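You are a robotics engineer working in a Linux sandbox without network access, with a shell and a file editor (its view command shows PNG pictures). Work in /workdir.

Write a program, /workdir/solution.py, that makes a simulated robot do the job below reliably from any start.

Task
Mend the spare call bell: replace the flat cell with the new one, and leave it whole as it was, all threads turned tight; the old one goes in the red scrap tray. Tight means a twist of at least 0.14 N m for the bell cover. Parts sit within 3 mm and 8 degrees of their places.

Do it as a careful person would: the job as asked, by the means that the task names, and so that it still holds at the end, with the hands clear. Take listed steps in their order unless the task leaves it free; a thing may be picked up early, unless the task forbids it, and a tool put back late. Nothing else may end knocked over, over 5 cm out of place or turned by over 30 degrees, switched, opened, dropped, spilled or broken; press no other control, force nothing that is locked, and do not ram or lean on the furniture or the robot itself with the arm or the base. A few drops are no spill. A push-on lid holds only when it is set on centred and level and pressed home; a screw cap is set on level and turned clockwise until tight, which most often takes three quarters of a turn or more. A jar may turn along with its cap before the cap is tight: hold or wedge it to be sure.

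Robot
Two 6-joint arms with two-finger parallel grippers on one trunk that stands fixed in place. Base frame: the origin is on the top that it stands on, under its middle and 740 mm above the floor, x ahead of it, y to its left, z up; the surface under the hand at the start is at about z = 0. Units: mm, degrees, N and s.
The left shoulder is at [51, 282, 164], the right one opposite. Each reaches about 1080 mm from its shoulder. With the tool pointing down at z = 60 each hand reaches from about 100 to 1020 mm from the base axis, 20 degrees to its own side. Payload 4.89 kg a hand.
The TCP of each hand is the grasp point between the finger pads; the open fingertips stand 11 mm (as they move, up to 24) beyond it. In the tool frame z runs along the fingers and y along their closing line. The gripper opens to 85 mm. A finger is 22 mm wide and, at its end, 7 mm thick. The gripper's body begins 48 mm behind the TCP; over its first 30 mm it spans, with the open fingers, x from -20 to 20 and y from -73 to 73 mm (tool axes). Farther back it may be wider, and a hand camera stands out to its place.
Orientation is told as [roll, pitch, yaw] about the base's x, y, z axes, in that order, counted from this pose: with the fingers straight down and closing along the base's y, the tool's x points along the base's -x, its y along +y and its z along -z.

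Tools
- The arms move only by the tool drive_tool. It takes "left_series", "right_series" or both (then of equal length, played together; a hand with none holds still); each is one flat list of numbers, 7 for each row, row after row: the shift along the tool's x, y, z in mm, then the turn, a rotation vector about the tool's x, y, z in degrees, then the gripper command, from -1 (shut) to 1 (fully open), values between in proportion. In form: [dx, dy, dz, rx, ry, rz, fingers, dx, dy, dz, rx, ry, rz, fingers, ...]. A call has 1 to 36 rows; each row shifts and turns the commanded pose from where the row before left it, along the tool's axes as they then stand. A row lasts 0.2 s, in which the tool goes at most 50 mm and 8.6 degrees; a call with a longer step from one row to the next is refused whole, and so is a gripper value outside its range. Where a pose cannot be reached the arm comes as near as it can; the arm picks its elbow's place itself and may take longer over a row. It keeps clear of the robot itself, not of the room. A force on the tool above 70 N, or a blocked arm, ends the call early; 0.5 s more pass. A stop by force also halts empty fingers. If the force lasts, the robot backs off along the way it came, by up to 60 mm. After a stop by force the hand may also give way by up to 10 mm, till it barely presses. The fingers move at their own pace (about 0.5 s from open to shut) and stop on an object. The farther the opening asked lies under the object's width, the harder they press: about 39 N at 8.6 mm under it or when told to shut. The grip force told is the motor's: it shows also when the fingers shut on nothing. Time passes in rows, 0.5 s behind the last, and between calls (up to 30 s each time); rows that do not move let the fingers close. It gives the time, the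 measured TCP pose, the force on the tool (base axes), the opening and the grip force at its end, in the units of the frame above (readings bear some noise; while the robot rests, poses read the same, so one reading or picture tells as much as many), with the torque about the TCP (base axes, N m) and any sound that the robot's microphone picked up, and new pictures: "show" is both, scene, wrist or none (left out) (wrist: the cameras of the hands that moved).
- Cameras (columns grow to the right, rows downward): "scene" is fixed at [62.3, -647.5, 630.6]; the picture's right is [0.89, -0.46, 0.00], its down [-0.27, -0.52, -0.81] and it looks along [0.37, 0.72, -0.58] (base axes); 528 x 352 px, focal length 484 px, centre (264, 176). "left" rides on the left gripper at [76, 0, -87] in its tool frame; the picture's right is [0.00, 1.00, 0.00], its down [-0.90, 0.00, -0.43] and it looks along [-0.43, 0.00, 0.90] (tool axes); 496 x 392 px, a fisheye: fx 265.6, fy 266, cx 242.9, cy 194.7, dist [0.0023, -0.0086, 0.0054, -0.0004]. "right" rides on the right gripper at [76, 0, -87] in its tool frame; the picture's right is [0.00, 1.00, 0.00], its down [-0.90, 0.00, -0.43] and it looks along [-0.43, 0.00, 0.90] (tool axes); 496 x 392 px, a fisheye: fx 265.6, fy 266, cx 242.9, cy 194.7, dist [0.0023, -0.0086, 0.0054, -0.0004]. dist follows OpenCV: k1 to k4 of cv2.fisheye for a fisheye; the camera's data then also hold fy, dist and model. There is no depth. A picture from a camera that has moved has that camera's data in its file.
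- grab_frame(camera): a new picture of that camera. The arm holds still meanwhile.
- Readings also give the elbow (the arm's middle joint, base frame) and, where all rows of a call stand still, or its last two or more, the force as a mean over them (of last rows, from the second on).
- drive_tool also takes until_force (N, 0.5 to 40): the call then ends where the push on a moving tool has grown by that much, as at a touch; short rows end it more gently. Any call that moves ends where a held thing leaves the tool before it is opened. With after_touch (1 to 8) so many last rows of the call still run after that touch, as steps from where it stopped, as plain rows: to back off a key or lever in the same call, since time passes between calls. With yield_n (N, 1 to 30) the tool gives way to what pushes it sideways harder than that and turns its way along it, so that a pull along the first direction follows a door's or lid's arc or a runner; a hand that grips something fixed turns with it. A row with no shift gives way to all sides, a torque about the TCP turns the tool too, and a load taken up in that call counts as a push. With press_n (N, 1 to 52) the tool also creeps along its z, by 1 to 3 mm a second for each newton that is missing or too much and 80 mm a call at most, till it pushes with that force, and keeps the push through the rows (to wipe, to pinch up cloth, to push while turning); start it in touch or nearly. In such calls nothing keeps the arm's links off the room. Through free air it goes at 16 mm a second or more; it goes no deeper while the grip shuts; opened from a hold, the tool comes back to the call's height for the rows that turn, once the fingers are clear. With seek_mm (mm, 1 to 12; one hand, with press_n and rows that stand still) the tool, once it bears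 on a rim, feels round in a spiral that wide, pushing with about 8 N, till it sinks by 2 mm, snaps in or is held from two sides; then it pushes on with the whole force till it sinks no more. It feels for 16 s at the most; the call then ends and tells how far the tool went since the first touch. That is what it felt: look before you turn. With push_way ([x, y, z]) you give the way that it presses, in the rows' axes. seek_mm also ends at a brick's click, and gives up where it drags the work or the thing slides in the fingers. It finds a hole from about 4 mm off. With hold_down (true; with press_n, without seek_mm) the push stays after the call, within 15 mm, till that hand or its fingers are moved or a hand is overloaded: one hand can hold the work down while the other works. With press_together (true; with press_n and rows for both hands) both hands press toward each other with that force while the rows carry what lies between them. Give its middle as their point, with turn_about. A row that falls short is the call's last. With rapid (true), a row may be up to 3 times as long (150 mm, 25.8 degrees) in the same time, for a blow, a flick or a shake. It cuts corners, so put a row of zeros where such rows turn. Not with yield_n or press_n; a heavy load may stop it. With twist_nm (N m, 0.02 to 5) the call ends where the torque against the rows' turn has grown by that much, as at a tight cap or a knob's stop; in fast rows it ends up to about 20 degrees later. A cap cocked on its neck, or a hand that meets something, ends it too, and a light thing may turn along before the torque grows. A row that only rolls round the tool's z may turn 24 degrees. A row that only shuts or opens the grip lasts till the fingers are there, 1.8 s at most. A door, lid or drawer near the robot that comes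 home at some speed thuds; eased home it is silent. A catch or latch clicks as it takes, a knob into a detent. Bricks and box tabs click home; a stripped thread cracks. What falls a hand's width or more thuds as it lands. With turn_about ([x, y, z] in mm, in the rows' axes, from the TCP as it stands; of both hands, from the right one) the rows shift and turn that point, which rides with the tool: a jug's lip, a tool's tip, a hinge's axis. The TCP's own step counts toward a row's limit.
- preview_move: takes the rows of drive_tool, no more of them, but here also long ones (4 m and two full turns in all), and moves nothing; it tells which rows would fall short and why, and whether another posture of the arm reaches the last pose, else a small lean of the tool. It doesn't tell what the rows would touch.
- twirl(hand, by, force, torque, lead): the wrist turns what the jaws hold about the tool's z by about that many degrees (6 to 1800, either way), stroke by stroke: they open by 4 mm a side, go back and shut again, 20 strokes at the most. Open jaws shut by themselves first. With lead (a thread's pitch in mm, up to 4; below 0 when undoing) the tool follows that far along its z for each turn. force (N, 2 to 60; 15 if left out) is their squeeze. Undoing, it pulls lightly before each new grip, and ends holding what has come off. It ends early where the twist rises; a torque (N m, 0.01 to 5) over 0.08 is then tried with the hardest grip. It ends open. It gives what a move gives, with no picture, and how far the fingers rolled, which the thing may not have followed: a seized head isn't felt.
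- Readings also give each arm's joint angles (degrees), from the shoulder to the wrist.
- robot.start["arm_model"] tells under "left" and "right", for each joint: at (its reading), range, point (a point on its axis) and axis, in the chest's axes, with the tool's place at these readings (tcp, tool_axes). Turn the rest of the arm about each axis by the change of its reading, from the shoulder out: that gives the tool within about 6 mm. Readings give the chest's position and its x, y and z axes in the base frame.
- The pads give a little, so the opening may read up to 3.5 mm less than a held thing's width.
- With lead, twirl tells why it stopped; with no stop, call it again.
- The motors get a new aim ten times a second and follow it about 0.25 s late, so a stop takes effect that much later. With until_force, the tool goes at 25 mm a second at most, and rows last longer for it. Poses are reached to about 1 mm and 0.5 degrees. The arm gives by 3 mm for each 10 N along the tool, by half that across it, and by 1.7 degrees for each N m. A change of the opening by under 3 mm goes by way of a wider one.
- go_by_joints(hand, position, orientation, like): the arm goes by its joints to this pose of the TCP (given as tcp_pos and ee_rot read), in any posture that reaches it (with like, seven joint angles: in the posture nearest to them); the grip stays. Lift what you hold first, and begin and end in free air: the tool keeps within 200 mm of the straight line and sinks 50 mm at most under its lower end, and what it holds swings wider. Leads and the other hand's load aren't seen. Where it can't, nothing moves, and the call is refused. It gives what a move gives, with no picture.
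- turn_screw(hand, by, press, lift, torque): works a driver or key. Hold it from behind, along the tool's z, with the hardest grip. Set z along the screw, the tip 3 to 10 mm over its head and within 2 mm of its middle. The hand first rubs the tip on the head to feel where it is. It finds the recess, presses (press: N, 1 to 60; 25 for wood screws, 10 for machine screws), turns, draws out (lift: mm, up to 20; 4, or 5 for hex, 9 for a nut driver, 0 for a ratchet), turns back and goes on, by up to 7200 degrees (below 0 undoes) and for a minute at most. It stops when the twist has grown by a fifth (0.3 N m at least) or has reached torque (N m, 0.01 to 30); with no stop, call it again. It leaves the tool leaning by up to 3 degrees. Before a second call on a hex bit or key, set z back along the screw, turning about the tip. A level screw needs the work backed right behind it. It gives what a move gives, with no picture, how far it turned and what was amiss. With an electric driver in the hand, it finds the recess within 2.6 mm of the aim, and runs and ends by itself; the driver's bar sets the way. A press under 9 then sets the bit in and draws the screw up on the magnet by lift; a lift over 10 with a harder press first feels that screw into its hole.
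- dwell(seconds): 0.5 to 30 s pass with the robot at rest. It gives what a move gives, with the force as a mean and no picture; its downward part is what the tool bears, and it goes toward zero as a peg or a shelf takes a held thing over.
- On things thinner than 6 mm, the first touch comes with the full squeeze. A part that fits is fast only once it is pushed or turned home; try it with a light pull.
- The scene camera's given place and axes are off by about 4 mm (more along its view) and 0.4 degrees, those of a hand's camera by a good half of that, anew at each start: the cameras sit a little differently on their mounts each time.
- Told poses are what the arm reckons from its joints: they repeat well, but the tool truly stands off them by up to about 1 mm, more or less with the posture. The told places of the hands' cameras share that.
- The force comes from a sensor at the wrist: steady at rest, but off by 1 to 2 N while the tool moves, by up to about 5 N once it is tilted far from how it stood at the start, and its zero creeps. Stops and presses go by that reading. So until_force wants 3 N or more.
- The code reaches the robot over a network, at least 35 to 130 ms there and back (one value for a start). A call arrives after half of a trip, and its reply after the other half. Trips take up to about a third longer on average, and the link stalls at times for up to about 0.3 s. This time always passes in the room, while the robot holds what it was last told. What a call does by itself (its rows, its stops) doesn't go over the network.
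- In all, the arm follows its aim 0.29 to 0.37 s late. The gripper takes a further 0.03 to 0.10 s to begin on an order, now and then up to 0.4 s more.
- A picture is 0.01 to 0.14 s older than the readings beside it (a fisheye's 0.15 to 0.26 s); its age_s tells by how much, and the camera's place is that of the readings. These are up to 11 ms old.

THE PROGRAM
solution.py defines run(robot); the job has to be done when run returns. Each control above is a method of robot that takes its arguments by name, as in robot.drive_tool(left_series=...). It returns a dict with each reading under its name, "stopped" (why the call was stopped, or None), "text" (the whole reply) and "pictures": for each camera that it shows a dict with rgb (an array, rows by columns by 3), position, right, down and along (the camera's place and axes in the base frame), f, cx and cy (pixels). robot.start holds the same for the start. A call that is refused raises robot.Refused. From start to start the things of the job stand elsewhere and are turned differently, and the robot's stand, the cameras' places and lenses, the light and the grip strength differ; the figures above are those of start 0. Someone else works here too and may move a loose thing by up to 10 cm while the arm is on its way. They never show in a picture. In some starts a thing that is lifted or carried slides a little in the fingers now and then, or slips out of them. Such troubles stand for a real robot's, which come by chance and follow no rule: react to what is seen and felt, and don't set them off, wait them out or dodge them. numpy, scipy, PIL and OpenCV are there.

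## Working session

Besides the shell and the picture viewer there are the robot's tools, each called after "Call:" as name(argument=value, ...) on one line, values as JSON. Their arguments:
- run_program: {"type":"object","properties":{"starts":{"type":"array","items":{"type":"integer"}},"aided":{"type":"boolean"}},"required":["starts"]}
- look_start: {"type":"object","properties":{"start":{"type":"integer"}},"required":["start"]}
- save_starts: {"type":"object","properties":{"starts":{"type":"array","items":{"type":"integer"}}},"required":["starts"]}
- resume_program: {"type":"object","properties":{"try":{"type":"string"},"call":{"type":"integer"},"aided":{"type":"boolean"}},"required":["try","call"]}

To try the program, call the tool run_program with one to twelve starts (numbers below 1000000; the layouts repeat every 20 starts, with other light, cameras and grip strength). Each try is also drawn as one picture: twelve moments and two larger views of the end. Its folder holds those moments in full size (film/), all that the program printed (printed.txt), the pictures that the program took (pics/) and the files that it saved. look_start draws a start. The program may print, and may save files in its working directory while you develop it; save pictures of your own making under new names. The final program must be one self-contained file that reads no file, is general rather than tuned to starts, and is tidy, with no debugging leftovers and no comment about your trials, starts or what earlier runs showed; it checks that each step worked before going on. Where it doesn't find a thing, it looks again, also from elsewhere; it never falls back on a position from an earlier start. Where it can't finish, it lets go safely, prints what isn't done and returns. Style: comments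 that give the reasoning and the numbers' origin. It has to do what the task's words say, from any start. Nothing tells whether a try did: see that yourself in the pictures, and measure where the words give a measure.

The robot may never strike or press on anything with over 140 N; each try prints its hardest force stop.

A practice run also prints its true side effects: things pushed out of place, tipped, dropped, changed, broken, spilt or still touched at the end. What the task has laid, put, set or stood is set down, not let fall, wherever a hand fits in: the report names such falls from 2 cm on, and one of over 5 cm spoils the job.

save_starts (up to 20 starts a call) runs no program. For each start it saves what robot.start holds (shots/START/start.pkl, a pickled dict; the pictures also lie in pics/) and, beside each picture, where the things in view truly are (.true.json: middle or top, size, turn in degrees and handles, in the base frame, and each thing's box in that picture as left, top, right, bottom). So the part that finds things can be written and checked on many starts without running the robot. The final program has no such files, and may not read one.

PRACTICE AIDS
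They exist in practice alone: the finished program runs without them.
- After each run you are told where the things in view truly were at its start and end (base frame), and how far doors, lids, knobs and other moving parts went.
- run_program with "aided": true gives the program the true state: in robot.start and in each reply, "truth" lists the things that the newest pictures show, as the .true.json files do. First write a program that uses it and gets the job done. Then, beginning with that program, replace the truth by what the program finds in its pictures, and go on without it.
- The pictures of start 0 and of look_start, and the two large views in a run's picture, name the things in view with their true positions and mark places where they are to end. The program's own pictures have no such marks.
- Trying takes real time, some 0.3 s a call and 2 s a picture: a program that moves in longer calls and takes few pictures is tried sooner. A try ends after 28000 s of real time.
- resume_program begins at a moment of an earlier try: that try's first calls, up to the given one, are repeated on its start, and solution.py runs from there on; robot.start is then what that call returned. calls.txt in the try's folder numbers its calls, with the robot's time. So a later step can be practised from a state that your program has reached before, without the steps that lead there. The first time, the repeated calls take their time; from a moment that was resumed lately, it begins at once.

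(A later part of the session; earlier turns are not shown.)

```bash
cd /workdir; wc -l dev/main.py; sed -n 1,420p dev/main.py
```

```text
1138 dev/main.py
"""Replace the cell of the call bell.

The bell stands loosely in a blue nest. From the bottom up it is a black foot with the cell in
a clip, a switch board on two pins, a key, and a cover that screws onto the foot. The program
lays the new cell ready, takes the three upper parts off, pulls the old cell and lays it in
the red tray, clips the new one in, and builds the bell up again.

Each step looks at how things stand, acts if they are not yet as they should be, and looks
again. So the same code checks the work and mends a slip or follows a thing that was moved.

Units are mm, degrees and N, in the base frame. The sizes and colours of the things were
measured in hand-camera pictures, their heights by touch; the robot's figures are from its
description.
"""
import re
from functools import lru_cache
from itertools import product
from typing import NamedTuple

import cv2
import numpy as np
from scipy.optimize import least_squares
from scipy.spatial.transform import Rotation

UP = np.array([0.0, 0.0, 1.0])


class Mishap(Exception):
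    """An action did not work out; the step may look again and have another go."""


# ------------------------------------------------------------------------------ geometry

def heading(yaw):
    return np.array([np.cos(np.radians(yaw)), np.sin(np.radians(yaw)), 0.0])


def wrap(angle, middle=0.0, period=360.0):
    """The angle plus that number of periods which brings it nearest to middle."""
    return (angle - middle + period / 2) % period - period / 2 + middle


def at(point, z):
    return np.array([point[0], point[1], z], float)


def apart(a, b):
    """Distance seen from above."""
    return np.linalg.norm((np.asarray(a) - b)[..., :2], axis=-1)


def grid(centre, yaw, count, step):
    """A level square of points, count steps to each side of centre."""
    offsets = np.arange(-count, count + 1) * step
    return (centre + offsets[:, None, None] * heading(yaw)
            + offsets[None, :, None] * heading(yaw + 90))


def attitude(yaw, lean, roll=0.0):
    """The tool's axes as columns. With a lean above 0 the tips swing to the camera's side."""
    turn = Rotation.from_euler('xyz', [roll, lean, yaw], degrees=True)
    return turn.as_matrix() @ np.diag([-1.0, 1.0, -1.0])


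def tip_depth(opening):
    """How far the fingertips stand beyond the TCP; they move on an arc, from 24 to 11 mm."""
    return np.interp(opening, [0, 20, 45, 57, 65, 85], [24.5, 24.5, 22.1, 19.8, 17.8, 11.1])


class Pose(NamedTuple):
    point: np.ndarray
    yaw: float = 0.0
    lean: float = 0.0

    @property
    def axes(self):
        return attitude(self.yaw, self.lean)

    def shifted(self, shift):
        return self._replace(point=self.point + shift)

    def raised(self, height):
        return self.shifted(height * UP)


def tip_offset(yaw, lean, opening=10):
    """From the TCP to the fingers' lowest point: leaning, a corner of the 22 mm wide tips."""
    side = np.sign(lean) if abs(lean) > 5 else 0
    return attitude(yaw, lean) @ [-11.0 * side, 0.0, tip_depth(opening)]


def tips_at(point, yaw, lean, opening=10):
    return Pose(point - tip_offset(yaw, lean, opening), yaw, lean)


def gripper_outline(pose, opening):
    """Points just outside the fingertips, links, body and camera, to test for room."""
    tip, half = tip_depth(opening), opening / 2
    corners = [(13, half + 1, tip), (0, half + 5, tip), (13, half + 9, tip), (15, half + 16, 0),
               (18, 62, -28), (25, 78, -48), (25, 78, -78), (45, 45, -125)]
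    points = [(i * x, j * y, z) for x, y, z in corners for i in (-1, 1) for j in (-1, 1)]
    points += product((70, 105), (-28, 28), (-65, -105))
    return pose.point + np.array(points, float) @ pose.axes.T


# ------------------------------------------------------------------------------ seeing

# Colours are given as shares of the table's, which takes out brightness and colour cast.
GREY, BLACK, STEEL = (1, 1, 1), (0.35, 0.3, 0.35), (1.15, 1, 1.15)
RED, BLUE, GREEN, YELLOW = (1.3, 0.4, 0.4), (0.6, 0.65, 1.2), (0.3, 0.65, 0.45), (1.4, 1, 0.7)
TRAY_RED = (0.95, 0.35, 0.35)


def box(length, width, colour, x=0, y=0):
    return x, y, length / 2, width / 2, colour


def disc(radius, colour, x=0, y=0):
    return x, y, radius, None, colour


class Pattern(NamedTuple):
    """A thing's look from above: shapes painted in order; the colour None means 'anything'."""
    height: float      # of the painted plane over the thing's underside
    symmetry: float    # the turn after which it looks the same, 0 if round
    detail: float      # search step, fine enough for its smallest telling mark
    light: float       # weight of brightness beside hue; 0 makes it blind to shadows
    sure: float        # score that a true match in a close look exceeds
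    shapes: tuple

    def features(self, colour):
        red, green, blue = np.moveaxis(colour, -1, 0)
        brightness = self.light * (red + green + blue) / 3
        return np.dstack([brightness, red - green, blue - green]).astype(np.float32)

    @lru_cache(None)
    def drawn(self, step):
        """The weighted zero-mean template, its weights and its variance."""
        size = max(max(abs(x), abs(y)) + max(a, b or 0) for x, y, a, b, _ in self.shapes)
        u, v, _ = np.moveaxis(grid(np.zeros(3), 0, int(size / step) + 1, step), -1, 0)
        paint = np.zeros(u.shape + (4,))
        for x, y, a, b, colour in self.shapes:
            if b is None:
                inside = a - np.hypot(u - x, v - y)
            else:
                inside = np.minimum(a - abs(u - x), b - abs(v - y))
            share = np.clip(inside / step + 0.5, 0, 1)[..., None]
            paint += share * (([*colour, 1] if colour else 0) - paint)
        weight = (paint[..., 3] / paint[..., 3].sum()).astype(np.float32)
        template = self.features(paint[..., :3] / np.maximum(paint[..., 3:], 1e-6))
        template -= np.tensordot(weight, template, 2)
        weighted = template * weight[..., None]
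        return weighted, weight, float((weighted * template).sum())


NEST = Pattern(16, 90, 3, 0, 0.5, (box(120, 120, GREY), box(96, 96, BLUE), box(56, 56, GREY)))
# The foot is told by its two red plus marks; its yaw points to them.
FOOT = Pattern(20, 360, 1.5, 0, 0.6, (
    *(disc(6.5, BLACK, x, y) for x in (-21, 21) for y in (-21, 21)),
    *(disc(5, RED, 21, y) for y in (-21, 21))))
# In the tray the old cell's red end vanishes, and only its grey body shows.
CELL_IN_TRAY = Pattern(5, 180, 1.5, 0.3, 0.58, (box(30, 20, TRAY_RED), box(20, 10, STEEL)))


def cell_pattern(body):
    """A cell's yaw points to its red plus end."""
    return Pattern(5, 360, 1.5, 0, 0.66,
                   (box(38, 20, GREY), box(27.5, 10, body), box(7, 10, RED, 10.25)))


class Thing(NamedTuple):
    """Something loose that has to be found, and how it is handled."""
    name: str
    pattern: Pattern
    tall: float = 0
    seat: float = 0      # height of its underside in the bell
    grip: float = 0      # TCP over its underside, so that the tips stay 2 to 5 mm above that
    width: float = 0     # across the grip
    slack: float = 0     # how much wider the fingers open on their way to it
    room: float = 0      # radius of bare table for it and the open fingers


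COVER = Thing('cover', Pattern(28, 0, 1.5, 1, 0.56, (
    disc(21.5, (0.8, 0.8, 0.8)), disc(19.2, (1.4, 1.3, 1.4)), disc(14.3, BLACK), disc(10, None))),
    tall=28, seat=20, grip=23, width=57, slack=18, room=48)
KEY = Thing('key', Pattern(14, 0, 1, 0.5, 0.62, (
    disc(12.5, BLACK), disc(8.5, YELLOW), disc(6.7, BLACK))),
    tall=14, seat=42, grip=28.7, width=29, slack=16, room=33)
# The board is held by its switch block, which stands too high to belong to the pattern.
BOARD = Thing('switch board', Pattern(1.6, 180, 1, 0, 0.5, (
    box(40, 40, GREY), box(32, 32, GREEN), box(16, 16, None),
    *(disc(2, GREY, 12 * s, 12 * s) for s in (-1, 1)),
    *(box(5, 7, GREY, 11.5 * s, -8 * s) for s in (-1, 1)),
    *(box(11, 2, (1, 0.85, 0.45), 0, 12 * s) for s in (-1, 1)))),
    tall=15, seat=32, grip=28.5, width=12, slack=12, room=30)
NEW_CELL = Thing('new cell', cell_pattern(BLUE),
                 tall=10, seat=19.5, width=10, slack=12, room=32)
OLD_CELL = NEW_CELL._replace(name='old cell', pattern=cell_pattern(STEEL))
TRAY = Thing('tray', Pattern(20, 180, 4, 0, 0.62, (box(124, 104, GREY), box(100, 80, TRAY_RED))),
             tall=30)


class Match(NamedTuple):
    score: float
    place: np.ndarray   # the middle of the underside
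    yaw: float


def best(matches):
    return max(matches, key=lambda match: match.score)


class View:
    """A hand camera's picture, with the means to find things in it."""

    def __init__(self, picture, opening, mount):
        self.picture = picture
        self.correct(mount)
        rgb = cv2.GaussianBlur(picture['rgb'].astype(np.float32), (0, 0), 0.6)
        # The gripper fills the picture from row 214 down, but for the gap between the
        # fingers; the corners lie outside the lens's circle.
        rows, columns = np.indices(rgb.shape[:2])
        across, down = columns - picture['cx'], rows - picture['cy']
        gap = (np.abs(across) < 0.9 * opening - 2) & (rows < 330)
        clear = ((rows < 214) | gap) & (np.hypot(across, down) < 280)
        # The table is the commonest colour near grey-green: close in on that hue.
        smooth = cv2.blur(rgb, (5, 5)) + 1
        hue, table = np.log(smooth[..., ::2] / smooth[..., 1:2]), np.array([-0.11, -0.19])
        for reach in (0.13, 0.07, 0.05):
            off = np.where(clear, np.linalg.norm(hue - table, axis=-1), np.inf)
            near = off <= max(reach, off.min())
            table = np.median(hue[near], axis=0)
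        level = np.median(smooth[near, 1])
        self.colour = (rgb / level / np.exp([table[0], 0, table[1]])).astype(np.float32)
        # Paper and steel, the nearest other hues, lie twice this far off.
        self.bare = ((off < 0.085) & (smooth[..., 1] > 0.4 * level)).astype(np.float32)

    def correct(self, mount):
        """Apply the camera's error on its mount: a shift and a turn in its own axes."""
        told = np.array([self.picture[name] for name in ('right', 'down', 'along')], float)
        self.position = np.array(self.picture['position'], float) + mount[:3] @ told
        self.axes = Rotation.from_rotvec(mount[3:], degrees=True).as_matrix() @ told

    def pixel(self, points):
        """OpenCV's fisheye model."""
        lens = self.picture
        x, y, z = np.moveaxis((points - self.position) @ self.axes.T, -1, 0)
        radius = np.hypot(x, y) + 1e-9
        angle = np.arctan2(radius, z)
        scale = angle * np.polyval([*lens['dist'][::-1], 1], angle ** 2) / radius
        return np.stack([lens['cx'] + lens['f'] * x * scale,
                         lens['cy'] + lens['fy'] * y * scale], axis=-1)

    def sample(self, image, points):
        return cv2.remap(image, self.pixel(points).astype(np.float32), None, cv2.INTER_LINEAR)

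    def shows_free(self, points):
        """A point is empty if the camera sees bare table through it."""
        return self.sample(self.bare, points) > 0.5

    def match(self, pattern, centre, yaw, reach, step, on_table=False):
        """The best normalised correlation at one yaw, on the picture laid flat."""
        def weigh(values, weights):
            return cv2.matchTemplate(np.ascontiguousarray(values), weights, cv2.TM_CCORR)

        template, weight, variance = pattern.drawn(step)
        margin = int(np.ceil(reach / step))
        plane = grid(centre + pattern.height * UP, yaw, len(weight) // 2 + margin, step)
        image = pattern.features(self.sample(self.colour, plane))
        spread = weigh((image ** 2).sum(-1), weight)
        spread -= sum(weigh(image[..., k], weight) ** 2 for k in range(3))
        # The added twentieth keeps faint likenesses in plain areas from scoring.
        scores = weigh(image, template) / np.sqrt(variance * (abs(spread) + 0.05 * variance))
        places = grid(centre, yaw, margin, step)
        if on_table:  # The leaflet shows the same things in print, but not amid bare table.
            scores *= cv2.blur(self.sample(self.bare, places), (round(90 / step),) * 2) > 0.35
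        index = np.unravel_index(np.argmax(scores), scores.shape)
        return Match(float(scores[index]), places[index], yaw)

    def find(self, pattern, centre, reach, yaw=0.0, swing=180.0, on_table=False):
        """Search within reach of centre and within swing of yaw, from coarse to fine."""
        swing = min(swing, pattern.symmetry / 2)
        found, turn, step = Match(0.0, np.asarray(centre, float), yaw), 12.0, pattern.detail
        for _ in range(4):
            count = int(np.ceil(swing / turn))
            found = best(self.match(pattern, found.place, found.yaw + k * turn, reach, step,
                                    on_table) for k in range(-count, count + 1))
            swing, turn = min(swing, turn * 2 / 3), turn / 3
            reach, step, on_table = 1.5 * step, step / 2, False
        return found


def calibrate(views, guess):
    """The camera's error on its mount, and the bell's axis, from views of the key's ring.

    The board's holes and the cell's clip leave about 1 mm, less than the camera is off.
    Turning the hand over one mark brings that error out, as it turns along with the hand.
    """
    top = KEY.seat + KEY.pattern.height
    marks = [(view, view.find(KEY.pattern, at(guess, KEY.seat), 12)) for view in views]
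    seen = [(view, view.pixel(at(mark.place, top))) for view, mark in marks if mark.score > 0.5]
    if len(seen) < 6:
        raise Mishap('the key is not to be seen on the bell')

    def misses(unknown):
        # Each in its own spread: the told error of the mount, and 0.4 px for a mark.
        terms = [unknown[:3] / [2, 2, 4], unknown[3:6] / 0.25]
        for view, pixel in seen:
            view.correct(unknown[:6])
            terms.append((view.pixel(at(unknown[6:], top)) - pixel) / 0.4)
        return np.concatenate(terms)

    fit = least_squares(misses, np.r_[np.zeros(6), guess[:2]], loss='soft_l1', f_scale=2)
    if np.median(np.abs(fit.fun[6:])) > 2:
        raise Mishap('the views of the bell do not agree')
    for view in views:
        view.correct(fit.x[:6])
    return fit.x[:6], at(fit.x[6:], 0)


# ------------------------------------------------------------------------------ moving

HIGH = 380         # TCP height at which a hand passes over the 265 mm leaflet
PARKED = 450       # how far out to its side a hand waits, clear of the other


class Rig:
    """The robot, its latest readings and its two hands."""

    def __init__(self, robot):
        self.robot, self.reply = robot, robot.start
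        self.hands = Hand(self, 'left'), Hand(self, 'right')

    def call(self, name, **arguments):
        try:
            self.reply = getattr(self.robot, name)(**arguments)
        except self.robot.Refused as refusal:
            raise Mishap(f'{name} was refused: {refusal}')
        return self.reply


class Hand:
    """One hand, moved by absolute poses; it keeps count of the pose that it last commanded."""

    def __init__(self, rig, side):
        self.rig, self.side = rig, side
        self.sign = 1 if side == 'right' else -1
        self.mount = np.zeros(6)
        self.opening = 85.0
        self.load = None        # the thing in the fingers,
        self.load_width = 0.0   # their gap when they took it,
        self.refuge = None      # and a pose in which it can be set down safely
        self.resync()

    def read(self, name):
        return self.rig.reply[f'{self.side}_{name}']

    @property
    def point(self):
        return np.array(self.read('tcp_pos'), float)

    @property
    def width(self):
        return self.read('gripper_width')

    @property
    def tips(self):
        return self.point + tip_offset(self.pose.yaw, self.pose.lean, self.width)

    @property
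    def parked(self):
        return abs(self.pose.point[1]) > PARKED - 10

    def resync(self):
        """Take the measured pose for the commanded one, as the robot does after a stop."""
        roll, lean, yaw = self.read('ee_rot')
        joints = self.read('joint angles')
        # The first and last joints tell on which turn of its range the wrist stands.
        self.pose = Pose(self.point, wrap(yaw, (joints[0] - joints[6]) * self.sign), lean)
        self.axes = attitude(yaw, lean, roll)

    def within_range(self, yaw):
        """The wrist turns from about -100 to 185 degrees (the left one: mirrored)."""
        return wrap(yaw, 42 * self.sign)

    def rows(self, poses, step, turn):
        rows, start, point, axes = [], self.pose, self.pose.point, self.axes
        for goal in poses:
            length = np.linalg.norm(goal.point - start.point)
            swing = np.hypot(goal.yaw - start.yaw, goal.lean - start.lean)
            count = int(np.ceil(max(1, length / step, swing / turn)))
            for k in range(1, count + 1):
                pose = Pose(*(a + (b - a) * k / count for a, b in zip(start, goal)))
                rotation = Rotation.from_matrix(axes.T @ pose.axes).as_rotvec(degrees=True)
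                rows.append([*axes.T @ (pose.point - point), *rotation, self.opening / 42.5 - 1])
                point, axes = pose.point, pose.axes
            start = goal
        return np.round(rows, 4)

    def reaches(self, poses):
        series = self.rows(poses, step=2000, turn=60).ravel().tolist()
        try:
            reply = self.rig.robot.preview_move(**{f'{self.side}_series': series})
        except self.rig.robot.Refused:
            return False
        return 'every row' in reply['text']

    def move(self, *poses, step=35.0, turn=7.5, **options):
        """Go through the poses; True if until_force ended the move at a touch."""
        # A still row at each bend keeps the lagging arm from cutting the corner.
        poses = [pose for pose in poses for _ in range(2)][:-1]
        rows = self.rows(poses, step, turn)
        for first in range(0, len(rows), 36):
            series = rows[first:first + 36].ravel().tolist()
            reply = self.rig.call('drive_tool', **{f'{self.side}_series': series}, **options)
            stop, short = reply['stopped'] or '', 'out of reach' in reply['text']
            lost = self.load and ('left the tool' in stop or self.width < self.load_width - 4)
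            if not (stop or short or lost):
                continue
            for hand in self.rig.hands:
```

```bash
cd /workdir; sed -n 420,800p dev/main.py
```

```text
            for hand in self.rig.hands:
                hand.resync()
            if lost:
                raise Mishap(f'the {self.load.name} slipped from the fingers')
            if 'left the tool' in stop:  # Empty fingers only came clear of something.
                return self.move(poses[-1], step=step, turn=turn, **options)
            if short or 'until_force' not in options:
                raise Mishap(f'the {self.side} hand could not go on: {stop or "out of reach"}')
            return True
        self.pose, self.axes = poses[-1], poses[-1].axes
        return False

    def lift(self, height, step=20.0):
        self.move(self.pose.raised(height), step=step)

    def settle(self, pose):
        """Go to the pose within half a millimetre; sticking joints leave twice that at first."""
        self.move(pose, step=10)
        for _ in range(8):
            miss = pose.point - self.point
            if apart(pose.point, self.point) < 0.5 and abs(miss[2]) < 0.7:
                break
            self.move(self.pose.shifted(0.7 * miss))

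    def touch(self, depth, force=4.0, step=2.0):
        """Feel down by up to depth. 4 N is just over the sensor's error in motion."""
        return self.move(self.pose.raised(-depth), step=step, until_force=force)

    def feel_in(self, over, shifts, height):
        """Feel down from there, shifted each way in turn, till the TCP stops at that height."""
        for shift in shifts:
            self.settle(over.shifted(shift))
            if self.touch(over.point[2] - height + 5, step=1.5) and abs(self.point[2] - height) < 2:
                return True
        return False

    def roll(self, yaw):
        """Turn the upright tool on the spot; such rows may be long, but must be pure."""
        self.move(self.pose._replace(lean=0.0))
        self.move(self.pose._replace(yaw=yaw), turn=16)

    def grip(self, opening):
        self.opening = opening
        self.move(self.pose)

    def hold(self, thing, width, squeeze, refuge):
        """Shut to squeeze and make sure that something of that width is in the fingers."""
        self.grip(squeeze)
        if abs(self.width - width) > 3:
            raise Mishap(f'the fingers missed the {thing.name}')
        self.load, self.load_width, self.refuge = thing, self.width, refuge

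    def release(self, opening):
        self.load = None
        self.grip(opening)

    def look(self):
        """A picture in free air, after a still row: pictures are up to 0.26 s old."""
        self.move(self.pose, show='wrist')
        self.resync()
        return View(self.rig.reply['pictures'][self.side], self.width, self.mount)


# ------------------------------------------------------------------------------ the job

OVERVIEW = 260     # TCP height from which the camera takes in the whole work area
HANG = 29          # the most that fingertips or a held thing hang under the TCP
BAY_LEAN = 45      # Only a corner of the fingertips fits between the posts beside the cell.
CELL_LENGTH = 28
THREAD_PITCH = 2   # The cover sits on two turns of thread.
TIGHT = 0.24       # N m: well over the 0.14 asked for, as the wrist reads it roughly


class Grip(NamedTuple):
    cost: float
    pose: Pose
    width: float


class Job:
    def __init__(self, robot):
        self.rig = Rig(robot)
        self.helper, self.worker = self.rig.hands
        self.bell = None        # the bell's axis on the table
        self.plus = None        # the yaw toward the bay's plus end
        self.views = []         # views from high up, which tell where tall things stand
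        self.places = {}        # where each thing that is not held was last known to be
        self.spots = {}         # the bare, level spots on which things were laid
        self.seated = set()     # the things that were felt to go home in the bell
        self.tried = []         # grips on a cell that came to nothing

    def steps(self):
        """What is to be done; each step returns True once it sees that it is done."""
        return [
            ('find the bell', self.find_bell),
            ('lay the new cell ready', self.lay_cell_ready),
            ('take the cover off', lambda: self.take_off(COVER)),
            ('take the key off', lambda: self.take_off(KEY)),
            ('take the switch board off', lambda: self.take_off(BOARD)),
            ('put the old cell in the tray', self.scrap_old_cell),
            ('fit the new cell', self.fit_new_cell),
            ('put the switch board back', lambda: self.put_on(BOARD)),
            ('put the key back', lambda: self.put_on(KEY)),
            ('screw the cover tight', self.screw_cover_on),
        ]

    def achieve(self, step):
        """Repeat a step till it is done: two rounds if all goes well, the rest for mishaps."""
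        trouble = 'it did not come right'
        for _ in range(10):
            try:
                if step():
                    return
            except Mishap as mishap:
                trouble = mishap
                self.recover()
        raise Mishap(trouble)

    # ---- getting about

    def top(self, points, reach):
        """The height of the tallest thing within reach of these points.

        The bare foot's pins (36 mm) are higher than the tray and anything set aside.
        """
        return max([36] + [place[2] + thing.tall for thing, place in self.places.items()
                           if apart(points, place).min() < reach])

    def route(self, hand, goal):
        """A way to goal that is low, so that nothing can fall far, yet clear of everything.

        Long ways follow a lane between the robot's post and the leaflet behind the bell.
        """
        start = Pose(at(self.bell, HIGH) - [20, 0, 0]) if hand.parked else hand.pose
        turn = abs(goal.yaw - start.yaw) + abs(goal.lean - start.lean)
        short = apart(start.point, goal.point) < 70 and turn < 30
        ends = [pose.point if short else np.array([
            np.clip(pose.point[0], min(200, self.bell[0]), self.bell[0]), pose.point[1], 0])
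            for pose in (start, goal)]
        bends = [start.point, *ends, goal.point]
        path = np.concatenate([np.linspace(a, b, 30) for a, b in zip(bends, bends[1:])])
        floor = self.top(path, 90) + 5 + HANG
        first, last = max(start.point[2], floor), max(goal.point[2], floor)
        poses = [start._replace(point=at(point, first)) for point in bends[:2]]
        poses += [goal._replace(point=at(point, last)) for point in bends[2:]] + [goal]
        if abs(goal.yaw - start.yaw) > 60 and min(abs(start.lean), abs(goal.lean)) > 10:
            # Turning all the while it leans, the hand would sweep wide.
            poses.insert(2, Pose((poses[1].point + poses[2].point) / 2, (start.yaw + goal.yaw) / 2))
        return [pose for before, pose in zip([hand.pose] + poses, poses)
                if pose is goal or np.linalg.norm(pose.point - before.point) > 0.5
                or pose[1:] != before[1:]]

    def travel(self, hand, goal):
        self.park(self.helper if hand is self.worker else self.worker)
        if not hand.reaches(self.route(hand, goal)):  # Over the bell there is room to turn.
            hand.move(*self.route(hand, hand.pose._replace(point=at(self.bell, 95))))
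        hand.move(*self.route(hand, goal), step=25 if hand.load else 35)

    def park(self, hand):
        """Take a hand out to its own side, out of the other's way."""
        if hand.parked:
            return
        if hand.pose.point[2] < HIGH - 10 and self.bell is not None:
            hand.move(*self.route(hand, Pose(at(self.bell, OVERVIEW) - [20, 0, 0])))
        hand.move(hand.pose._replace(point=at(hand.pose.point, HIGH)),
                  Pose(np.array([380.0, -PARKED * hand.sign, HIGH])))

    def ground(self, points):
        """The height of what is fixed there: the nest's frame, its base, or the table."""
        sides = np.array([heading(self.plus), heading(self.plus + 90)])
        out = np.abs((points - self.bell) @ sides.T).max(axis=-1)
        return np.select([out < 40, out < 48], [20, 12], 0)

    def crowding(self, pose, opening, fresh=None):
        """Count the points of the gripper's outline that are not known to be in empty space.

        Those that are known to be in the nest count fivefold.
        """
        points = gripper_outline(pose, opening)[None]
        height = points[..., 2]
        # Low things come and go, so for them only a fresh view counts.
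        free = (height > 35) & np.any([view.shows_free(points) for view in self.views], axis=0)
        free |= (height > 58) & (apart(points, self.bell) < 65)
        if fresh:
            free |= fresh.shows_free(points)
        return np.count_nonzero(~free) + 4 * np.count_nonzero(height < self.ground(points))

    def choose(self, hands, options, opening, fresh=None):
        """Of (cost, pose) pairs that these hands reach, that of least cost plus crowding."""
        ranked = sorted(options, key=lambda o: o[0] + self.crowding(o[1], opening, fresh))
        for _, pose in ranked:
            if all(hand.reaches(self.route(hand, pose)) for hand in hands):
                return pose
        raise Mishap('no place within reach will do')

    # ---- finding things

    def survey(self, hand, point, lean):
        hand.move(Pose(np.array([point[0], point[1] * hand.sign, HIGH], float), 0, lean))
        self.views.append(hand.look())
        return self.views[-1].find(NEST, np.array([330.0, 0, 0]), 350)

    def overview(self, yaw=0):
        self.travel(self.worker, Pose(at(self.bell, OVERVIEW) - [20, 0, 0], yaw))
        return self.worker.look()

    def find_bell(self):
        """Find the nest, pick the working hand, and calibrate its camera on the bell."""
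        left, right = self.rig.hands
        self.views = []
        self.park(left)
        right.move(right.pose._replace(point=at(right.pose.point, HIGH)))
        # The leaning view looks back to the robot's own foot.
        stations = [((250, -60), 28), ((300, -20), 0)]
        nest = best([self.survey(right, *station) for station in stations])
        for point in ((450, -250), (450, 150)):
            if nest.score < NEST.sure:
                nest = self.survey(right, point, 0)
        if nest.score < NEST.sure:
            raise Mishap('the blue nest is not to be seen')
        self.bell = nest.place
        # The working hand leans out to its own side, which it can do only across the middle.
        self.worker, self.helper = (right, left) if self.bell[1] > -10 else (left, right)
        if self.worker is left:
            self.park(right)
            for station in stations[::-1]:
                self.survey(left, *station)
        hand = self.worker
        self.places = {thing: at(self.bell, thing.seat) for thing in (COVER, KEY, BOARD, OLD_CELL)}

        # From beyond the bell, the camera sees past the leaflet how much room it leaves.
        for yaw in (90, -90):
            hand.move(Pose(at(self.bell, HIGH) + [170, 0, 0], yaw))
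            self.views.append(hand.look())
        hand.move(Pose(at(self.bell, HIGH) - [20, 0, 0], -90))
        high = [self.overview(yaw) for yaw in (-90, 0, 90)]
        close = []
        for height, ahead, yaws in ((115, 50, (90, 0, -90)), (85, 0, (-90, 0, 90))):
            for yaw in yaws:
                hand.move(Pose(at(self.bell, height) + ahead * heading(yaw), yaw))
                close.append(hand.look())
        hand.mount, self.bell = calibrate(high + close, self.bell)
        self.views += high + close
        # The plus marks peep out from under the cover on one of the nest's four sides.
        self.plus = max((nest.yaw + turn for turn in (0, 90, 180, 270)), key=lambda yaw: sum(
            view.match(FOOT, self.bell, yaw, 4, 1.0).score for view in close[:3]))
        for thing in (NEW_CELL, TRAY):
            self.places[thing] = best(self.scan(view, thing) for view in self.views[:-6]).place
        return True

    def scan(self, view, thing):
        """The likeliest place of a thing anywhere around the bell."""
        return view.find(thing.pattern, self.bell, 330, on_table=thing is not TRAY)

    def resting(self, thing, point):
        """The point at the height of what a thing would lie on there."""
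        return at(point, thing.seat if apart(point, self.bell) < 20 else self.ground(point))

    def look_at(self, thing, place, side=0):
        """A close look, with the thing in the upper part of the picture, clear of the fingers."""
        hand = self.worker
        spot = np.array([50.0, 0, 70]) * (2 if thing is TRAY else 1)
        options = []
        for turn, lean in product(range(0, 360, 45), (0, 25, 45)):
            yaw = hand.within_range(turn)
            point = place + thing.pattern.height * UP - attitude(yaw, lean) @ spot
            cost = abs(yaw - side) / 30 + lean / 10
            options.append((cost, Pose(at(point, max(point[2], 85)), yaw, lean)))
        self.travel(hand, self.choose([hand], options, hand.opening))
        return hand.look()

    def guesses(self, thing):
        """Where to look, and with which yaw.

        First the last known place, then the likeliest ones in fresh overviews; and these from
        three sides, as from some the polished cover mirrors something dark.
        """
        yield self.places[thing], 0
        views = [self.overview(yaw) for yaw in (0, -90, 90)]
        self.travel(self.worker, Pose(np.array([250, -60 * self.worker.sign, HIGH], float), 0, 28))
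        views.append(self.worker.look())
        matches = sorted((self.scan(view, thing) for view in views), key=lambda m: -m.score)
        places = [match.place for match in matches if match.score > 0.45]
        places += [self.places[thing], self.bell]
        for side, (i, place) in product((0, 90, -90), enumerate(places)):
            if all(apart(place, other) > 20 for other in places[:i]):
                yield place, side

    def recognise(self, view, thing, place, reach):
        match = view.find(thing.pattern, place, reach)
        if thing in (NEW_CELL, OLD_CELL):  # They differ only in the colour of their bodies.
            other = OLD_CELL if thing is NEW_CELL else NEW_CELL
            if view.find(other.pattern, match.place, 1.5, match.yaw, 0).score > match.score:
                return None
        return match if match.score > thing.pattern.sure else None

    def locate(self, thing):
        """Find a thing afresh, from right above it; gives the match and that view."""
        for place, side in self.guesses(thing):
            for _ in range(3):
                place = self.resting(thing, place)
                view = self.look_at(thing, place, side)
                match = self.recognise(view, thing, place, 45)
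                if not match:
                    break
                level = self.resting(thing, match.place)[2] == place[2]
                if apart(match.place, place) < 15 and level:
                    self.places[thing] = match.place
                    return match, view
                place = match.place
        raise Mishap(f'the {thing.name} is not to be found')

    def see_foot(self, view):
        """The foot has nearly 1 mm and 2 degrees of play in the nest."""
        foot = view.find(FOOT, self.bell, 4, self.plus, 8)
        if foot.score < FOOT.sure or apart(foot.place, self.bell) > 4:
            raise Mishap('the foot is not to be seen in its nest')
        return foot

    def free_spots(self, room):
        """Bare places of that radius on the robot's side of the bell, with their costs."""
        view = self.overview()
        points = grid(self.bell, 0, 60, 4.0)
        bare = cv2.medianBlur(view.shows_free(points).astype(np.uint8), 3)
        spare = cv2.distanceTransform(bare, cv2.DIST_L2, 5) * 4.0 - room
        good = (spare >= 0) & (points[..., 0] < self.bell[0] + 10)
        if NEW_CELL in self.spots:  # The leaning fingers need more room than the cell.
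            good &= apart(points, self.spots[NEW_CELL]) > room + 20
        # Near the bell, not cramped, and not far over on the other hand's side.
        across = np.maximum(points[..., 1] * self.worker.sign - 100, 0)
        costs = (apart(points, self.bell) - 2 * np.minimum(spare, 10) + across) / 20
        spots = []
        for cost, point in sorted(zip(costs[good], points[good]), key=lambda spot: spot[0]):
            if len(spots) < 30 and all(apart(point, other) > 25 for _, other in spots):
                spots.append((cost, point))
        return spots, view

    def on_spot(self, thing, match):
        """Anywhere else, a thing that fell or was moved may lie tilted or out of reach."""
        return thing in self.spots and apart(match.place, self.spots[thing]) < 12

    # ---- taking and setting down

    def plan_grip(self, thing, grips, view):
        """The best of these grips, and its hand; the helper fetches what the worker cannot."""
        plans = []
        for hand, grip in product((self.worker, self.helper), grips):
            pose = grip.pose._replace(yaw=hand.within_range(grip.pose.yaw))
            cost = grip.cost + self.crowding(pose, grip.width + thing.slack, view)
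            cost += 8 * (hand is self.helper) + abs(pose.yaw - 42 * hand.sign) / 200
            plans.append((hand, grip._replace(cost=cost, pose=pose)))
        for hand, grip in sorted(plans, key=lambda plan: plan[1].cost):
            if hand is self.helper:  # The preview takes the other arm as it stands.
                self.park(self.worker)
            if hand.reaches(self.route(hand, grip.pose)):
                return hand, grip
        raise Mishap(f'no hand can reach the {thing.name}')

    def descend(self, hand, pose, opening):
        """Bring the open fingers down round a thing; they stay over whatever they meet."""
        hand.grip(opening)
        self.travel(hand, pose.raised(25))
        if hand.touch(25, step=4):
            hand.lift(1.5)
        else:
            hand.settle(pose)

    def hold(self, hand, thing, width, refuge, squeeze=6):
        """Shut on a thing; 6 mm under its width gives some 27 N, short of the full 39 N."""
        hand.hold(thing, width, width - squeeze, refuge)
        self.seated.discard(thing)
        del self.places[thing]

    def take(self, hand, thing, grip, refuge):
        self.descend(hand, grip.pose, grip.width + thing.slack)
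        self.hold(hand, thing, grip.width, refuge)

    def set_down(self, hand, pose):
        """Lower what the hand holds till it bears, there or up to 8 mm off, and let go."""
        self.travel(hand, pose.raised(10))
        if not hand.touch(18):
```

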